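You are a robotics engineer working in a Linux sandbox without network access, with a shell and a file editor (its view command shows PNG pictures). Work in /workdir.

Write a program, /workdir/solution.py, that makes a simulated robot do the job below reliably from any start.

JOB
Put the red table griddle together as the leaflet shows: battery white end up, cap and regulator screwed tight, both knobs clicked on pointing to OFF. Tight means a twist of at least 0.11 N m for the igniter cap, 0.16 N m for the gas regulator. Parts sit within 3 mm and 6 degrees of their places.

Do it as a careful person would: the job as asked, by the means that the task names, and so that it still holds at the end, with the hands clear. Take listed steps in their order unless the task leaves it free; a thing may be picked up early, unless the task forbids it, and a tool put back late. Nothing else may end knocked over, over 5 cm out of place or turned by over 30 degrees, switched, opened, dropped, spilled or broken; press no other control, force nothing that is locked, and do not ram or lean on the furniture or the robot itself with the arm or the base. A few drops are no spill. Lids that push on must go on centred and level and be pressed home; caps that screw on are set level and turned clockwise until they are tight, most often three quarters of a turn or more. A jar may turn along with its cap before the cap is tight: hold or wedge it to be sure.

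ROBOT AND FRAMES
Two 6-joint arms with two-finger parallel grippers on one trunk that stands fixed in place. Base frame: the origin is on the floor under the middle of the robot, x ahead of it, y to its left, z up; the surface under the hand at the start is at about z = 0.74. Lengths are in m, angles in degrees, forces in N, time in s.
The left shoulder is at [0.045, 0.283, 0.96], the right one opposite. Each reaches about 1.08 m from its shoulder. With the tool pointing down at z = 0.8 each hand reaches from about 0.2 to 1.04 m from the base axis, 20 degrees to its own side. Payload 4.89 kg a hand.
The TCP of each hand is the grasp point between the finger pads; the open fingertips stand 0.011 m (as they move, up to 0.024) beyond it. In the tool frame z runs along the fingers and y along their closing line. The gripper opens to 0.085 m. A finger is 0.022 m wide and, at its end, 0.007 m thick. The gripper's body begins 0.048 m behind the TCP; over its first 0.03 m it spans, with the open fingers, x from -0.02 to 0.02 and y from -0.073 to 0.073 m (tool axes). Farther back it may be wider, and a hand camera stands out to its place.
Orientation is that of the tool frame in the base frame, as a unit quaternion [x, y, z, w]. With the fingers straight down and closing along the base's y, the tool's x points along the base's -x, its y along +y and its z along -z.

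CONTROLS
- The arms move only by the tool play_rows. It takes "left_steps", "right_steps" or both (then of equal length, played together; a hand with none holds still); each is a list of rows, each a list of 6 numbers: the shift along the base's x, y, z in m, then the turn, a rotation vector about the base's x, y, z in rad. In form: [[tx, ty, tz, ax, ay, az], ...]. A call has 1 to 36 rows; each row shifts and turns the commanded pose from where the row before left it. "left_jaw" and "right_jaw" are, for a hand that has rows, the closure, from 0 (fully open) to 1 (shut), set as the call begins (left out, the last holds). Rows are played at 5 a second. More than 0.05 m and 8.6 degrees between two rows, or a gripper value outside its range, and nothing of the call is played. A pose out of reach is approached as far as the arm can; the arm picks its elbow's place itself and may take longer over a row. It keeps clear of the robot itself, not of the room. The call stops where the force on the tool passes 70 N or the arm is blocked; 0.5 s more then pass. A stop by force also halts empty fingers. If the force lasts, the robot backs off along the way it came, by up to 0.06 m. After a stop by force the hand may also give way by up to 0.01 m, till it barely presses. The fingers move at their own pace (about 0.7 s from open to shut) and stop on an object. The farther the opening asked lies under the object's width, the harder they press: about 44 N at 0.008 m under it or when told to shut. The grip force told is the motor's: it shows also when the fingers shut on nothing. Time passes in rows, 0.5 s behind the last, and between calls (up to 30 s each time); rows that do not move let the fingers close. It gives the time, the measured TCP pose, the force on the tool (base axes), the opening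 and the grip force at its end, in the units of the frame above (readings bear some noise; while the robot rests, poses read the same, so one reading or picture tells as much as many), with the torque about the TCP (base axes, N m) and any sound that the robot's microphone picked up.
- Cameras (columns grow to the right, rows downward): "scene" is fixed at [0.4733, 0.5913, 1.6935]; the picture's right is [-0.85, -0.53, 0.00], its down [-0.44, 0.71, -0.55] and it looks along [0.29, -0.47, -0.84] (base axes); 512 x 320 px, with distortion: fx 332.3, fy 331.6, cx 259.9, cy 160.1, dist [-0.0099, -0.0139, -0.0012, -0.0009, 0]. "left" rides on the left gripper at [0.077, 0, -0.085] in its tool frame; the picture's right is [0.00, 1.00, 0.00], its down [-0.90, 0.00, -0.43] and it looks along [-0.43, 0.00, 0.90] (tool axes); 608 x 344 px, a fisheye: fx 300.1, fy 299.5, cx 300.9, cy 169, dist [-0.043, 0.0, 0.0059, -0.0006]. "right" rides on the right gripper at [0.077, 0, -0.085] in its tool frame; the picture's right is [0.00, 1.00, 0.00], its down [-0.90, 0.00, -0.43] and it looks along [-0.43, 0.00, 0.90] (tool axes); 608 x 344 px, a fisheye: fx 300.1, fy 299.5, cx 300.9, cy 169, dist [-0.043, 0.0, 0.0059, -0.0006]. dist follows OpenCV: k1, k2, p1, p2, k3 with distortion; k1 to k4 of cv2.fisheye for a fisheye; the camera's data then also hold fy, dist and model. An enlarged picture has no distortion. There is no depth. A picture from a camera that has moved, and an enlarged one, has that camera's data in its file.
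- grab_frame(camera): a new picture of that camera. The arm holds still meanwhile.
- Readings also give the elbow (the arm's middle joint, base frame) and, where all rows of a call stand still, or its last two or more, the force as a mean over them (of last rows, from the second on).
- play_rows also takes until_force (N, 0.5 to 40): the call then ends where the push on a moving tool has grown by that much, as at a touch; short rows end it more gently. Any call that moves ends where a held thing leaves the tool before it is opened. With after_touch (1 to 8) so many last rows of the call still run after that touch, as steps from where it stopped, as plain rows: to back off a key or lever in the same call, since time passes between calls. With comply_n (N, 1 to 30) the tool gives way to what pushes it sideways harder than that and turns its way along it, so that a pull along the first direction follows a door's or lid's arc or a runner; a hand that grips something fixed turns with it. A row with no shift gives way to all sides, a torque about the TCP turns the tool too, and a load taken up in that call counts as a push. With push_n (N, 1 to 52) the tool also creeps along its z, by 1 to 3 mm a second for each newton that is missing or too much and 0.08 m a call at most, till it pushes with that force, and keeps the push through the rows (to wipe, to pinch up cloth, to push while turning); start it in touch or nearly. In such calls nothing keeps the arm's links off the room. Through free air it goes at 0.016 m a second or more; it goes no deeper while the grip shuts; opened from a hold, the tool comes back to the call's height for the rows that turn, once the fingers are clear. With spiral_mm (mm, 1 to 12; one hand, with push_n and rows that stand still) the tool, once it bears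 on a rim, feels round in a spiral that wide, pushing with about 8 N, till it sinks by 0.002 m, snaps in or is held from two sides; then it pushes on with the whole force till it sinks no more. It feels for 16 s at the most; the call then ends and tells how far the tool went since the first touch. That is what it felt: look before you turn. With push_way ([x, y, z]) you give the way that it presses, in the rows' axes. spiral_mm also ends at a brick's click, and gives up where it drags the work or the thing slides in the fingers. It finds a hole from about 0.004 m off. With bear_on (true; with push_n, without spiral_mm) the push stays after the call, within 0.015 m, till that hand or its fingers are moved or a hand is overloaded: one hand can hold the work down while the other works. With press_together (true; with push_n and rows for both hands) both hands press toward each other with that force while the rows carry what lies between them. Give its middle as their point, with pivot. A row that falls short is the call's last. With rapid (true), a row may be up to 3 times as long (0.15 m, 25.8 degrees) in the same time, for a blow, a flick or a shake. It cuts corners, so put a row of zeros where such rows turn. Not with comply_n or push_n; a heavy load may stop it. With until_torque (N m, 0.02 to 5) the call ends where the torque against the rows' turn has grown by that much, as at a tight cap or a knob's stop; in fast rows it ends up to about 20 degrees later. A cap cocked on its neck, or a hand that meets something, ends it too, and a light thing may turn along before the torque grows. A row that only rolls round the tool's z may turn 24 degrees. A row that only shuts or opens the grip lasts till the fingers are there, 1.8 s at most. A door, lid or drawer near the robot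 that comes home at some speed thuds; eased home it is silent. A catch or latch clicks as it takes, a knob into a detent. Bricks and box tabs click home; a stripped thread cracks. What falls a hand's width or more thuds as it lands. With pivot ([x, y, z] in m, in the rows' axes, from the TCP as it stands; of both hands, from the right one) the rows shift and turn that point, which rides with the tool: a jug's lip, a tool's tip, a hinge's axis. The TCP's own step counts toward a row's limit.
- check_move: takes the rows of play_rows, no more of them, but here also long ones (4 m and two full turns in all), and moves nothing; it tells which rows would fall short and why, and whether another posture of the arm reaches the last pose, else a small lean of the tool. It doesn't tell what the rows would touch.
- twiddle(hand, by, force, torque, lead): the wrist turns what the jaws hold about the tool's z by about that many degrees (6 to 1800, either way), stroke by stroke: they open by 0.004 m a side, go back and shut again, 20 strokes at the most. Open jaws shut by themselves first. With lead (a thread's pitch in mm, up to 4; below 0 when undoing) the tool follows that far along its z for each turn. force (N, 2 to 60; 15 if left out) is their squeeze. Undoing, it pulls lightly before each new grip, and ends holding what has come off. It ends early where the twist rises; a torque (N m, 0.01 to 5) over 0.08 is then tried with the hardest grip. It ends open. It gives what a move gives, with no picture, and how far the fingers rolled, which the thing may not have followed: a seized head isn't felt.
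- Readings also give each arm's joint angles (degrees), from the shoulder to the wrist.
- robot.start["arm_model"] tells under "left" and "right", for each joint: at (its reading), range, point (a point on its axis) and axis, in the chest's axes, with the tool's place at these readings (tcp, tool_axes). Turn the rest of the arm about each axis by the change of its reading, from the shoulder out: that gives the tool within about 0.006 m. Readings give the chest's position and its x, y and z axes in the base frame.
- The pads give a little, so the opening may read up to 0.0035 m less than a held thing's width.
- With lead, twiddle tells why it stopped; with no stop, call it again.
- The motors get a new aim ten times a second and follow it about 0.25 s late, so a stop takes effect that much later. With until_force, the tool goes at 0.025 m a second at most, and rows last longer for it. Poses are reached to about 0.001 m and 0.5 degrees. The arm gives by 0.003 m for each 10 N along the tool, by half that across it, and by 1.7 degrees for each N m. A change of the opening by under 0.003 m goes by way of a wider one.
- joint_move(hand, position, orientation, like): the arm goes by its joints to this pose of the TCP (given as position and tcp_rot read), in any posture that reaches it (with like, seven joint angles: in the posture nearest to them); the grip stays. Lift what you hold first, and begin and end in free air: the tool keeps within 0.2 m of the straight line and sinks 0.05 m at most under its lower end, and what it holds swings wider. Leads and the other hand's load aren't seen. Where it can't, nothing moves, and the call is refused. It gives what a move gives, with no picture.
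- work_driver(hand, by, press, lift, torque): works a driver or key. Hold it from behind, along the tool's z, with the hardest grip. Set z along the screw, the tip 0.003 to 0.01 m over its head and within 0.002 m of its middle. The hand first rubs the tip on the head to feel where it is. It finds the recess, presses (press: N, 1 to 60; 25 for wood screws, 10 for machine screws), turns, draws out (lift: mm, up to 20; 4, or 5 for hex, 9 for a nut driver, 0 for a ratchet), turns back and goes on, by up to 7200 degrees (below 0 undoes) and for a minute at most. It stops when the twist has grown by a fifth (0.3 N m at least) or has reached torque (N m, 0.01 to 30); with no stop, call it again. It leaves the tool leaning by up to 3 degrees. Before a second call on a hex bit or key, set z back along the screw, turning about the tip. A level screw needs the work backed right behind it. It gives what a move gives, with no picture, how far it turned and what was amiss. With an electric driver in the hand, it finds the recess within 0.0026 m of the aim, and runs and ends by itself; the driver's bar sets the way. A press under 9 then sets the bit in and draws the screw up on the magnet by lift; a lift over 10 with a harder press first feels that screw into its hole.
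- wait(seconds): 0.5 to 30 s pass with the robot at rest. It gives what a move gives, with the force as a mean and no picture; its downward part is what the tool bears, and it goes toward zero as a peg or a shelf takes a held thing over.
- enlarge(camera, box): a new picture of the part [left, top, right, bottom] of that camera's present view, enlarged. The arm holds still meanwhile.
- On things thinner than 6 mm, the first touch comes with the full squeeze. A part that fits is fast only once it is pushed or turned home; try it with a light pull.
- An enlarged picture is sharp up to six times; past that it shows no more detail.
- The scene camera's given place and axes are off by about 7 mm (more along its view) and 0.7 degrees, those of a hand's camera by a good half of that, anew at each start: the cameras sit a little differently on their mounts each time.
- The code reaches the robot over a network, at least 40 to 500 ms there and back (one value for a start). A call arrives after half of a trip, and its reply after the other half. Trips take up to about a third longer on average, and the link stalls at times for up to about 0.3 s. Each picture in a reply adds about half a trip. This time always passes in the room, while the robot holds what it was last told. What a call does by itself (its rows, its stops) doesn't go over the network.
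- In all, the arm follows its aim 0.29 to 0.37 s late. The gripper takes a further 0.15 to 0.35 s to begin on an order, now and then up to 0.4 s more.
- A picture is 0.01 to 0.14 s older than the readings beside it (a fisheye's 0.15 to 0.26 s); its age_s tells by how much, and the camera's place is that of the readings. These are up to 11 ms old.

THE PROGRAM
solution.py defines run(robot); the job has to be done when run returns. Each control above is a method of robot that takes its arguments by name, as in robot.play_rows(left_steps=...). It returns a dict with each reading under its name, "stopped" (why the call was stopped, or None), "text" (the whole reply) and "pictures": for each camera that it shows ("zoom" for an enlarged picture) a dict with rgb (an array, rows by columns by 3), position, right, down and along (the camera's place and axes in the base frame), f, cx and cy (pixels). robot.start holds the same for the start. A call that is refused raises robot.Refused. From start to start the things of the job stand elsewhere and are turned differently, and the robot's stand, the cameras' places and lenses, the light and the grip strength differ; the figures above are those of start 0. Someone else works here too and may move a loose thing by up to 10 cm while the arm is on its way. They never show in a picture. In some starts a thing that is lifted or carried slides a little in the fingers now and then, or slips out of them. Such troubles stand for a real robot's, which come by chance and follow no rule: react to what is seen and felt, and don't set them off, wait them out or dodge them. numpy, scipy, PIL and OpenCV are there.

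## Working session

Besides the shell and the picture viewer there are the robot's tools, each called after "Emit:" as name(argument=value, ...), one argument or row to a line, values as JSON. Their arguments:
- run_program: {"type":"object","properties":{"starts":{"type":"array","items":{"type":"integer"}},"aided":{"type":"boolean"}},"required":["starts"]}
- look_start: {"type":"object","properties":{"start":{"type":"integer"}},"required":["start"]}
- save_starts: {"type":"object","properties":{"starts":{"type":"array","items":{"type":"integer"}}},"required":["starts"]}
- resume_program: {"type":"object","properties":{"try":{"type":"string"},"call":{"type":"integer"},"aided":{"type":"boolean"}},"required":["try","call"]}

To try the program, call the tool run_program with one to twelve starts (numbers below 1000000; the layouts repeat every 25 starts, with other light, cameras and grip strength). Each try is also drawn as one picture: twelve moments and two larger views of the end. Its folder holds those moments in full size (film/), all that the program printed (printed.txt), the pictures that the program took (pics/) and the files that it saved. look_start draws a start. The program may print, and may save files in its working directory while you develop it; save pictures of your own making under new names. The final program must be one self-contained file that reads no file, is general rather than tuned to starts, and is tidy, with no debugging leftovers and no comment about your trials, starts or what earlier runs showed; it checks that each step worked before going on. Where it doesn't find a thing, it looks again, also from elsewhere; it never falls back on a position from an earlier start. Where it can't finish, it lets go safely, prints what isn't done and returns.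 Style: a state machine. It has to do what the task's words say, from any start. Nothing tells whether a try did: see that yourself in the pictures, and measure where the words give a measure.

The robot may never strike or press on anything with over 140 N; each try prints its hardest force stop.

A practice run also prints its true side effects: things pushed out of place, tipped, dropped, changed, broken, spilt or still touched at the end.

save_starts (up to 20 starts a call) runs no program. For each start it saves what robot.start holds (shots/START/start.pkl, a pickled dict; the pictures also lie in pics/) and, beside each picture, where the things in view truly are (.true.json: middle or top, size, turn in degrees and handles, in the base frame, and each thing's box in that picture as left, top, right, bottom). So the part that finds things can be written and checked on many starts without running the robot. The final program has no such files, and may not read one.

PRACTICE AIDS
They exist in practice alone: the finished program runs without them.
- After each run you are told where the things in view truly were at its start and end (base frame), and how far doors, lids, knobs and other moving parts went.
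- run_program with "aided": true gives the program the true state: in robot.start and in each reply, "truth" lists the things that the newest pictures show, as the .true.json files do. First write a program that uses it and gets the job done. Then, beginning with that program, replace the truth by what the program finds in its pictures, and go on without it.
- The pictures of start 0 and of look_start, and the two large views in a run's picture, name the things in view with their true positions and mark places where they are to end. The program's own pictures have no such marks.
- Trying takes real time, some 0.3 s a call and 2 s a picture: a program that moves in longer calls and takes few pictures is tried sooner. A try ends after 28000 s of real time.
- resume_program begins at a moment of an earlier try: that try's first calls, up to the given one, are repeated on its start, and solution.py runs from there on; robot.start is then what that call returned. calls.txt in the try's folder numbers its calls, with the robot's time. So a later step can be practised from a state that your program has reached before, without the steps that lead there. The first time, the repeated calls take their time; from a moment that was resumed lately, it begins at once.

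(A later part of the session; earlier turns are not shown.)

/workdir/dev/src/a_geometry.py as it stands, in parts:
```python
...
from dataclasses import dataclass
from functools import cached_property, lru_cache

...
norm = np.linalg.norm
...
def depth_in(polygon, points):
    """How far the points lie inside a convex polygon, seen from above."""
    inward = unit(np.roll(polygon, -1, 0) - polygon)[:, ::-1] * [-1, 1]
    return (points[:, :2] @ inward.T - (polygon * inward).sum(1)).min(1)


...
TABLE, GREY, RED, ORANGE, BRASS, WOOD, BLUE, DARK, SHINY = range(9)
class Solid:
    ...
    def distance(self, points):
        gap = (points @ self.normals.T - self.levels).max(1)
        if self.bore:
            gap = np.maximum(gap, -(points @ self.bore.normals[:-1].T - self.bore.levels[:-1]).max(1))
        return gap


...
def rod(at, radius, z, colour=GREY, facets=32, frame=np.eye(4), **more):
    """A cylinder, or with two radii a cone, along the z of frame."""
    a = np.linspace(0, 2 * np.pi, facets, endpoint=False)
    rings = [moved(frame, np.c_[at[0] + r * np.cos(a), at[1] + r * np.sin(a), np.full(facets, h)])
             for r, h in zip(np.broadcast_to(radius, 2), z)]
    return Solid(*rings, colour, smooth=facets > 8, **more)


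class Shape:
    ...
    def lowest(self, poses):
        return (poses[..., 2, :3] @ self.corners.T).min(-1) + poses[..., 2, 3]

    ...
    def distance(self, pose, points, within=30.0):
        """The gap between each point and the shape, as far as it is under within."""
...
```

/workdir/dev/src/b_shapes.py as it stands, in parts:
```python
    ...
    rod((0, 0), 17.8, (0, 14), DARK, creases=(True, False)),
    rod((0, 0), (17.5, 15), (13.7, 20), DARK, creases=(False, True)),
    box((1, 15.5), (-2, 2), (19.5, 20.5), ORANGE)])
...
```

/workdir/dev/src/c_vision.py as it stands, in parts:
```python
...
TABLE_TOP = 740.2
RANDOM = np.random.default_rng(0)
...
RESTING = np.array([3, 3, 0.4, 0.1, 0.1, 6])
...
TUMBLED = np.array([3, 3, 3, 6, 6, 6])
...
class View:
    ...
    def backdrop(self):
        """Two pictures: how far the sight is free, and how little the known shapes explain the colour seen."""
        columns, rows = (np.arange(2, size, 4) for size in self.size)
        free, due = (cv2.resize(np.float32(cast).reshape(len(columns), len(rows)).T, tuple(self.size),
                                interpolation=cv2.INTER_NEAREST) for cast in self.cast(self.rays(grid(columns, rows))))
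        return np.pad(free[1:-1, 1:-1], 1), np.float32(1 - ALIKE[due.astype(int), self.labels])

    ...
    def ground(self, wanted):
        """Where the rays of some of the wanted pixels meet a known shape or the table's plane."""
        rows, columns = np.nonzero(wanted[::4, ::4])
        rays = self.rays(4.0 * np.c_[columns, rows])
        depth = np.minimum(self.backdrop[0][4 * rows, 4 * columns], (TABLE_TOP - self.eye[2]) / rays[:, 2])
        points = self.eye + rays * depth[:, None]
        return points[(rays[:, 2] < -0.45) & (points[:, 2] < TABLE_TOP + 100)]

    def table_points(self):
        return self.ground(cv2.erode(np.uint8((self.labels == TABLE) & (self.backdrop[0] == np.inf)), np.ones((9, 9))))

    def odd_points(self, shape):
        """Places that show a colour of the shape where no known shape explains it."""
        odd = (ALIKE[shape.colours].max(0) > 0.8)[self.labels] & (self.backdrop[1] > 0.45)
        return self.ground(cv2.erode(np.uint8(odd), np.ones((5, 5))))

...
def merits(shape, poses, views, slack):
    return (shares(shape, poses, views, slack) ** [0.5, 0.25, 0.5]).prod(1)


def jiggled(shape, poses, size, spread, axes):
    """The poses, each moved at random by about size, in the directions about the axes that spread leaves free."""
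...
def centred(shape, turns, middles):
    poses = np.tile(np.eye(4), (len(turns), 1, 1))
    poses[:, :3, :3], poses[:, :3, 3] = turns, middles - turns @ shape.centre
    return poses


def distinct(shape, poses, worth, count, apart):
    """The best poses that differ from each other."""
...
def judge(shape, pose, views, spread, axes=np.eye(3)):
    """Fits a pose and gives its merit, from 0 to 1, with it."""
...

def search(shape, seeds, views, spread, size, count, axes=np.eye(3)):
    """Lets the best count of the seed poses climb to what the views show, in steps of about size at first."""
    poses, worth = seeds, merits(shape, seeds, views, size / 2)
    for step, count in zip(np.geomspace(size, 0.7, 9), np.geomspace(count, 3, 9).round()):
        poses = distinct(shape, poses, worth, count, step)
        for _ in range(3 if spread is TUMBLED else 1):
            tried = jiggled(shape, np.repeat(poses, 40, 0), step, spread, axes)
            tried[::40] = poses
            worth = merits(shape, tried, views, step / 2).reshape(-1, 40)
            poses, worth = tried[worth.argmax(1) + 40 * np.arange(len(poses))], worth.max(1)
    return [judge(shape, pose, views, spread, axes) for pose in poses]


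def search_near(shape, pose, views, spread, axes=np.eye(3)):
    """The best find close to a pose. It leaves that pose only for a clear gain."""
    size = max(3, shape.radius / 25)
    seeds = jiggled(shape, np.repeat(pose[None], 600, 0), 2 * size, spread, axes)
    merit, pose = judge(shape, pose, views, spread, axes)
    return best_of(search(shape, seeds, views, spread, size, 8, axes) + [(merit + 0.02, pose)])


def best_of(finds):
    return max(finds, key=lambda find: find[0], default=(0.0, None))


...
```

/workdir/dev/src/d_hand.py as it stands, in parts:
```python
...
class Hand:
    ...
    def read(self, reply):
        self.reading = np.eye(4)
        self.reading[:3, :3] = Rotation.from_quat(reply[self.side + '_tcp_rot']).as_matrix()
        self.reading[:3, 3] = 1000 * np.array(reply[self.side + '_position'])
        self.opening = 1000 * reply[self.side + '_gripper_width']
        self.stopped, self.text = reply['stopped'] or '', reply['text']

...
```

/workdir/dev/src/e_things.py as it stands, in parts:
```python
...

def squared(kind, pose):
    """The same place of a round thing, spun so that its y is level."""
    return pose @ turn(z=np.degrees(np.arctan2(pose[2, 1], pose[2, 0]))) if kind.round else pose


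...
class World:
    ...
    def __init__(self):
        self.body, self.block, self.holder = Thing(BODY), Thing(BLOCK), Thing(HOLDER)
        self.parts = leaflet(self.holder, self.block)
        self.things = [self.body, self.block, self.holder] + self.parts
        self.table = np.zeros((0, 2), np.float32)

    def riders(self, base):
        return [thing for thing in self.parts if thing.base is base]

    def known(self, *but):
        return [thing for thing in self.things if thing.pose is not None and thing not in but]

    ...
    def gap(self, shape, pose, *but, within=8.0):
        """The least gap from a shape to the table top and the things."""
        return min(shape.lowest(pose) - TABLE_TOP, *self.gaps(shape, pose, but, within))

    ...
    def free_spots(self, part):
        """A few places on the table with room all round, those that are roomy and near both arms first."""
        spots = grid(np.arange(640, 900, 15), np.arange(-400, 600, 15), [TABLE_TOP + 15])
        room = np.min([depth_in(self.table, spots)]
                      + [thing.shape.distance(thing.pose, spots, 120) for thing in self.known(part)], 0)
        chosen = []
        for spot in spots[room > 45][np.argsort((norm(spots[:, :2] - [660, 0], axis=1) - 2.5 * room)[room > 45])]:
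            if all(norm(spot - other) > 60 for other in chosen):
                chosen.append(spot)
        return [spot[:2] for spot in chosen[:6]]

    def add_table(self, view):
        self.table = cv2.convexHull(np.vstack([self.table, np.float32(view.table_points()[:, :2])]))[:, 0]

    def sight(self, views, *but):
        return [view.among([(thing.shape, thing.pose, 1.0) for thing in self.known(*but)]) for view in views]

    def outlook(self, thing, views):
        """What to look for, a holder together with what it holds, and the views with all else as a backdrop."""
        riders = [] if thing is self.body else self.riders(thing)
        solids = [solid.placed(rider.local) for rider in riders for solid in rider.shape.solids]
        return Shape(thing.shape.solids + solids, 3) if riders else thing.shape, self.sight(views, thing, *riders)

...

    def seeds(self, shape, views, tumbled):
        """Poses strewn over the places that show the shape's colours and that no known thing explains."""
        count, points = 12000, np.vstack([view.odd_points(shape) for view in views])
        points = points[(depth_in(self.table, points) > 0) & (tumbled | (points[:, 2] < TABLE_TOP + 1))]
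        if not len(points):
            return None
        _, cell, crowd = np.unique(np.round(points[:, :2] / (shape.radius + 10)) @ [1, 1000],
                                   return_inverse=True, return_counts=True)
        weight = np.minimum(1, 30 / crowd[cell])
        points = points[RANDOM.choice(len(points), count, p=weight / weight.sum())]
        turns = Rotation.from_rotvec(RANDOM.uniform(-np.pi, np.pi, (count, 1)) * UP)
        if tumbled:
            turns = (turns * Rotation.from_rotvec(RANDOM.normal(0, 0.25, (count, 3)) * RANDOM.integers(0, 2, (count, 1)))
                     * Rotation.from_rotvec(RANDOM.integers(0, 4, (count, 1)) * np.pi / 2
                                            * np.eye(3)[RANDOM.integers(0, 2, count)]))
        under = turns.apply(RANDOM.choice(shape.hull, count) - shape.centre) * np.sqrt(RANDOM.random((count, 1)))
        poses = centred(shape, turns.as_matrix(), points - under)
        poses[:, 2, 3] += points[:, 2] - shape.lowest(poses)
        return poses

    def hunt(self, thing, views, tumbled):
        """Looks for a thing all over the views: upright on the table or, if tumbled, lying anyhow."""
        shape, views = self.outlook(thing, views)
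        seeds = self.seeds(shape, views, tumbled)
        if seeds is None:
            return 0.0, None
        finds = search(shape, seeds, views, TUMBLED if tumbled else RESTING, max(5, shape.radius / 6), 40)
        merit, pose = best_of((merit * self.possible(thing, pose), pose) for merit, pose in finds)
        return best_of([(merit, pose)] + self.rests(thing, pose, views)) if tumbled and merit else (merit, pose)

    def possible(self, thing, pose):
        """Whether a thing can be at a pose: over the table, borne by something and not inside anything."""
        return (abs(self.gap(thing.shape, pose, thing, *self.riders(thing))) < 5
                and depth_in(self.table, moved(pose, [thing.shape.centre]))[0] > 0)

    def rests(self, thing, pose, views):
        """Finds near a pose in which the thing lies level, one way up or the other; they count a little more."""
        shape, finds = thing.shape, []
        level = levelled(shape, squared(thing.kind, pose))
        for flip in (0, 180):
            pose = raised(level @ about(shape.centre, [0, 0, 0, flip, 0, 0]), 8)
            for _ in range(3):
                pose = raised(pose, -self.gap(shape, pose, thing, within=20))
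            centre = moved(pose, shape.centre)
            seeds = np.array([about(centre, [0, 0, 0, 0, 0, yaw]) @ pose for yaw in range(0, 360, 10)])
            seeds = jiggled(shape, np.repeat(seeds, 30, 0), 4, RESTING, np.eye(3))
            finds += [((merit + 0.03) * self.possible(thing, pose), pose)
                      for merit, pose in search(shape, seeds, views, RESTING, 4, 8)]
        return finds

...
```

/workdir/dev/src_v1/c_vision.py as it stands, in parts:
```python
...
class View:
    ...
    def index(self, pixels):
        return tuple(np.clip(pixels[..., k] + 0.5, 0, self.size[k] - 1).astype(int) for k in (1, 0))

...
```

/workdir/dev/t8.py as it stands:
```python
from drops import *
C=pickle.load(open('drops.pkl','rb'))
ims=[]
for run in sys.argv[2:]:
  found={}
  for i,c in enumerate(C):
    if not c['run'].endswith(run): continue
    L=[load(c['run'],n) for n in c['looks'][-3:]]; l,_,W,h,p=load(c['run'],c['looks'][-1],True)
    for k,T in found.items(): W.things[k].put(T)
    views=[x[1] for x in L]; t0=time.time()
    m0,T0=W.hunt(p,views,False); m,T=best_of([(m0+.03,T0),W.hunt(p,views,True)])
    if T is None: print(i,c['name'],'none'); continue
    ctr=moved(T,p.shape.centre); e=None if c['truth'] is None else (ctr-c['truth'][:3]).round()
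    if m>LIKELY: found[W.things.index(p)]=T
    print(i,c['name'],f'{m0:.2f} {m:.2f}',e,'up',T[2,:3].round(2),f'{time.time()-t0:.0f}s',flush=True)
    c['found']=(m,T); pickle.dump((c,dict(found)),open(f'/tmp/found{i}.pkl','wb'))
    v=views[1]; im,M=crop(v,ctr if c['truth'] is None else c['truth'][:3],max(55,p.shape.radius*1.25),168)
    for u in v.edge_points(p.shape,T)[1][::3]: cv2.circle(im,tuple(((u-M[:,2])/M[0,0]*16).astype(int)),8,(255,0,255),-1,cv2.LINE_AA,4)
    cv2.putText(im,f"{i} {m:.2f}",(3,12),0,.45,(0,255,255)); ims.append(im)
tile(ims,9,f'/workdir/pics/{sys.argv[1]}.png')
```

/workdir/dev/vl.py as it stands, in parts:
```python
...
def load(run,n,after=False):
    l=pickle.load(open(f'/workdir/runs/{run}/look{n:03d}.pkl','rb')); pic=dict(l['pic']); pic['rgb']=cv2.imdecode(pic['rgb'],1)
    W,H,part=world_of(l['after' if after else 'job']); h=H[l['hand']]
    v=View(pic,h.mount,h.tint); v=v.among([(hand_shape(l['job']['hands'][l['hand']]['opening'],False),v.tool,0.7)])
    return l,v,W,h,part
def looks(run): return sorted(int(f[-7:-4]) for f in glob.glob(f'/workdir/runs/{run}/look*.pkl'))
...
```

View /workdir/pics/v.png

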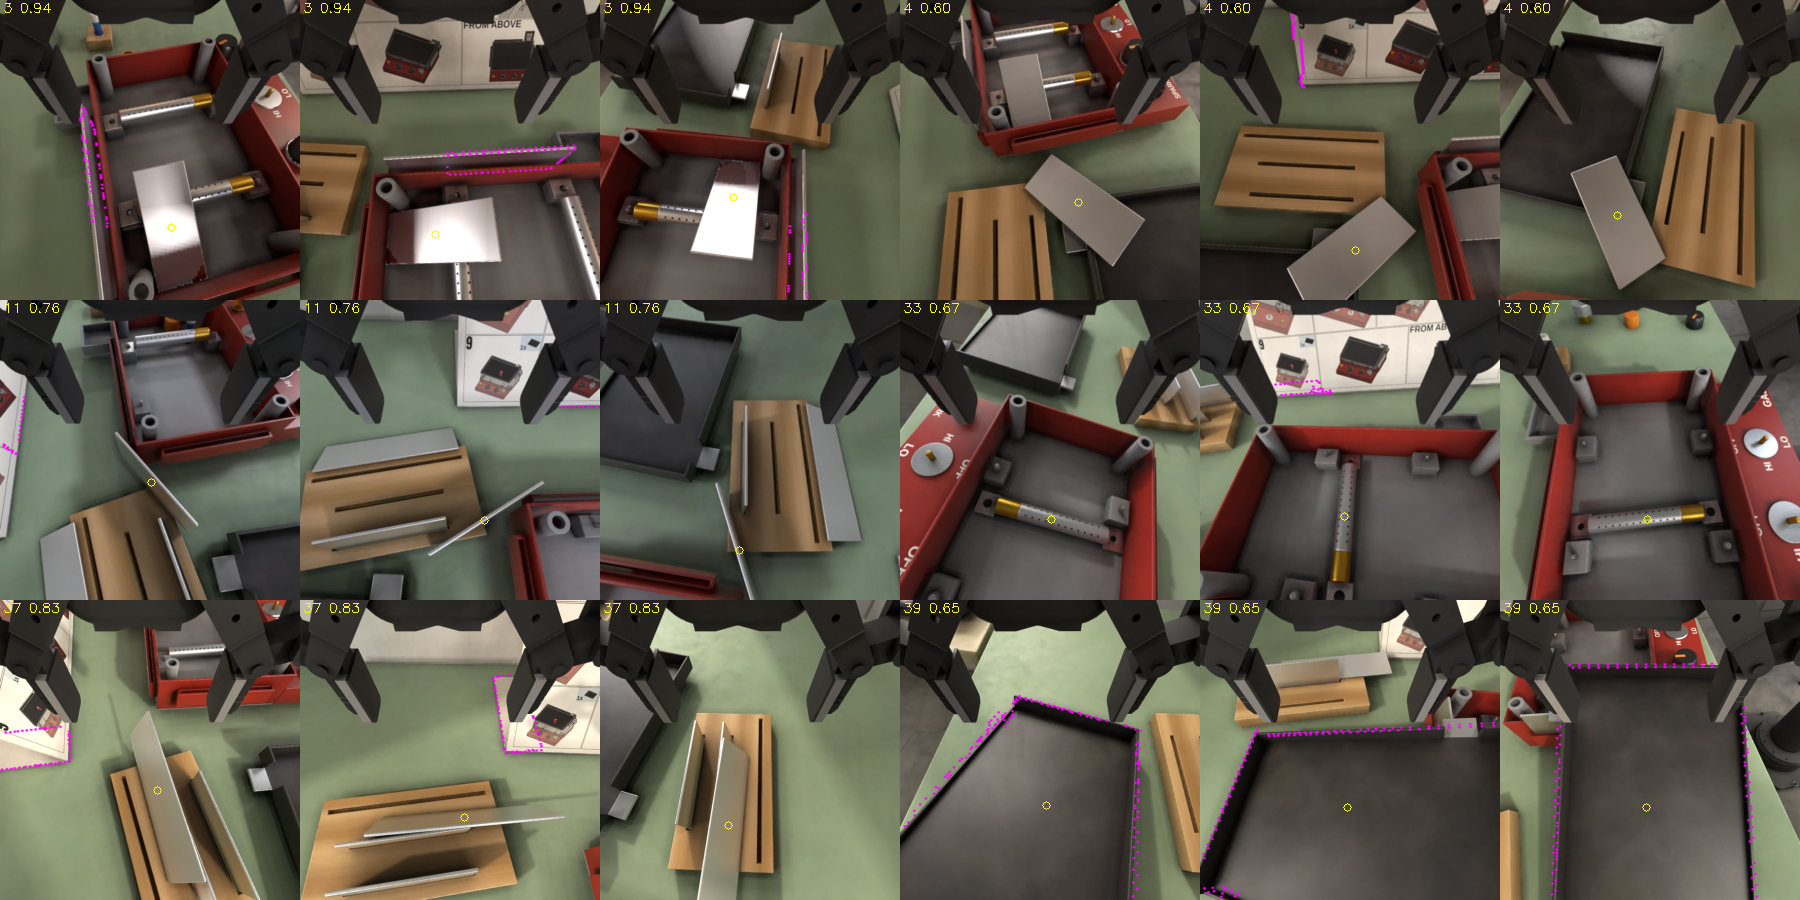

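```bash
cd /workdir/dev; python - <<'E'
def sub(f,a,b):
    s=open(f).read(); assert s.count(a)==1,(f,a,s.count(a)); open(f,'w').write(s.replace(a,b))
B,C,E='src/b_shapes.py','src/c_vision.py','src/e_things.py'
sub(B,"rod((0, 0), (17.5, 15), (13.7, 20), DARK, creases=(False, True)),","rod((0, 0), (17.5, 15), (13.7, 20), DARK, creases=(False, False)),")
s=open(C).read(); a=s.index('def search(shape'); b=s.index('def search_near')
s=s[:a]+'''def search(shape, seeds, views, spread, size, count, axes=np.eye(3), allowed=lambda poses: 1):
    """Lets the best count of the seed poses climb to what the views show, in steps of about size at first."""
    poses, worth = seeds, merits(shape, seeds, views, size / 2) * allowed(seeds)
    for step, count in zip(np.geomspace(size, 0.7, 9), np.geomspace(count, 2 + count / 20, 9).round()):
        poses = distinct(shape, poses, worth, count, max(step, 3))
        for _ in range(3 if spread is TUMBLED else 1):
            tried = jiggled(shape, np.repeat(poses, 40, 0), step, spread, axes)
            tried[::40] = poses
            worth = (merits(shape, tried, views, step / 2) * allowed(tried)).reshape(-1, 40)
            poses, worth = tried[worth.argmax(1) + 40 * np.arange(len(poses))], worth.max(1)
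    return [judge(shape, pose, views, spread, axes) for pose in poses]


'''+s[b:]
s=s.replace('''    def table_points(self):
        return self.ground(cv2.erode(np.uint8((self.labels == TABLE) & (self.backdrop[0] == np.inf)), np.ones((9, 9))))
''','''    def bare_points(self, table):
        """Places where no known shape is in the way and the table is seen, or is not seen."""
        wanted = ((self.labels == TABLE) == table) & (self.backdrop[0] == np.inf)
        return self.ground(cv2.erode(np.uint8(wanted), np.ones((9, 9))))
''')
open(C,'w').write(s)
s=open(E).read(); a=s.index('    def seeds(self'); b=s.index('    def rests(self')
s=s[:a]+'''    def seeds(self, shape, views, tumbled):
        """Poses strewn over the places that show the shape's colours and that no known thing explains."""
        count, points = 12000, np.vstack([view.odd_points(shape) for view in views])
        points = points[self.on_table(points) & (tumbled | (points[:, 2] < TABLE_TOP + 1))]
        if not len(points):
            return None
        _, cell, crowd = np.unique(cells(points, shape.radius + 10), return_inverse=True, return_counts=True)
        weight = np.minimum(1, 30 / crowd[cell])
        points = points[RANDOM.choice(len(points), count, p=weight / weight.sum())]
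        turns = Rotation.from_rotvec(RANDOM.uniform(-np.pi, np.pi, (count, 1)) * UP)
        if tumbled:
            askew = RANDOM.choice([0, 0, 0.25, 0.6], (count, 1)) * RANDOM.normal(size=(count, 3))
            quarters = RANDOM.integers(0, 4, (count, 1)) * np.eye(3)[RANDOM.integers(0, 2, count)] * (shape.radius < 150)
            turns = turns * Rotation.from_rotvec(askew) * Rotation.from_rotvec(quarters * np.pi / 2)
            points[:, 2] += RANDOM.choice([0, 0, 10, 25], count) * RANDOM.random(count)
        under = turns.apply(RANDOM.choice(shape.hull, count) - shape.centre) * np.sqrt(RANDOM.random((count, 1)))
        poses = centred(shape, turns.as_matrix(), points - under)
        poses[:, 2, 3] += points[:, 2] - shape.lowest(poses)
        return poses

    def hunt(self, thing, views, tumbled):
        """Looks for a thing all over the views: upright on the table or, if tumbled, lying anyhow."""
        shape, views = self.outlook(thing, views)
        seeds, spread = self.seeds(shape, views, tumbled), TUMBLED if tumbled else RESTING
        if seeds is None:
            return 0.0, None
        finds = search(shape, seeds, views, spread, max(5, shape.radius / 6), 40, allowed=partial(self.vacant, thing))
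        if tumbled:
            finds += self.rests(thing, best_of(finds)[1], views)
        return best_of((merit * self.possible(thing, pose), pose) for merit, pose in finds)

    def vacant(self, thing, poses):
        """Whether the middle of a thing at each pose is over the table and clear of the known things."""
        middles, inner = poses[:, :3] @ np.r_[thing.shape.centre, 1], np.ptp(thing.shape.corners, axis=0).min() / 2
        vacant = self.on_table(middles)
        for other in self.known(thing, *self.riders(thing)):
            least = 5 if other.shape.colours == thing.shape.colours else min(inner, 9) - 4
            vacant &= other.shape.distance(other.pose, middles, 6) > least
        return vacant

    def possible(self, thing, pose):
        """Whether a thing at a pose is borne by something and not inside anything."""
        return self.vacant(thing, pose[None])[0] and abs(self.gap(thing.shape, pose, thing, *self.riders(thing))) < 6

'''+s[b:]
open(E,'w').write(s)
sub(E,'''            finds += [((merit + 0.03) * self.possible(thing, pose), pose)
                      for merit, pose in search(shape, seeds, views, RESTING, 4, 8)]''','''            finds += [(merit + 0.03, pose) for merit, pose in search(shape, seeds, views, RESTING, 4, 8)]''')
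sub(E,'''        self.table = cv2.convexHull(np.vstack([self.table, np.float32(view.table_points()[:, :2])]))[:, 0]
''','''        self.table = cv2.convexHull(np.vstack([self.table, np.float32(view.bare_points(True)[:, :2])]))[:, 0]

    def note_clutter(self, views):
        """With all things known, what else hides the table has no part in the job."""
        views = self.sight(views)
        bare, hidden = (np.vstack([view.bare_points(table) for view in views]) for table in (True, False))
        _, first = np.unique(cells(hidden, 15), return_index=True)
        hidden = hidden[first[~np.isin(cells(hidden[first], 15), cells(bare, 15))]]
        gaps = np.min([thing.shape.distance(thing.pose, hidden, 40) for thing in self.known()], 0)
        self.clutter = hidden[gaps >= 40]

    def on_table(self, points):
        return (depth_in(self.table, points) > 0) & ~np.isin(cells(points, 15), cells(self.clutter, 15))
''')
sub(E,"        self.table = np.zeros((0, 2), np.float32)\n","        self.table, self.clutter = np.zeros((0, 2), np.float32), np.zeros((0, 3))\n")
sub(E,'''        room = np.min([depth_in(self.table, spots)]
''','''        room = np.min([depth_in(self.table, spots), norm(spots[:, None] - self.clutter, axis=2).min(1, initial=120)]
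''')
sub(E,'''def squared(kind''','''def cells(points, size):
    return np.round(points[:, :2] / size) @ [1, 1000]


def squared(kind''')
sub('src/a_geometry.py',"import cached_property, lru_cache","import cached_property, lru_cache, partial")
s=open('t8.py').read()
s=s.replace("  found={}\n","  found={}; R='017_start'+run; L=[load(R,n,True) for n in looks(R)[:5]]; W0=L[-1][2]; W0.note_clutter([x[1] for x in L]); print(run,len(W0.clutter),W0.clutter[W0.on_table(W0.clutter+[0,0,0])|(depth_in(W0.table,W0.clutter)>30)].min(0,initial=9999).round())\n")
s=s.replace("    for k,T in found","    W.clutter=W0.clutter\n    for k,T in found").replace("m0,T0=W.hunt(p,views,False); m,T=best_of([(m0+.03,T0),W.hunt(p,views,True)])","m,T=W.hunt(p,views,True); m0=m\n    if m<.8: m,T=best_of([(m,T),W.hunt(p,views,True)])")
open('t8.py','w').write(s)
E
export OMP_NUM_THREADS=1; (python t8.py va 25 27 29 31 > t8a.txt 2>&1 &  python t8.py vb 33 34 35 36 > t8b.txt 2>&1 &) ; sleep 45; cat t8a.txt t8b.txt
```

```text
25 1796 [1072.  -25.  740.]
0 battery 0.85 0.85 [-1.  3. -5.] up [-0.01  0.07  1.  ] 13s
1 igniter cap 0.82 0.82 [-1.  1. -4.] up [-0.04  0.01 -1.  ] 20s
33 1763 [ 580. -154.  740.]
32 burner tube 0.80 0.80 [ 1. -1. -1.] up [-0.   -0.01  1.  ] 29s
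```

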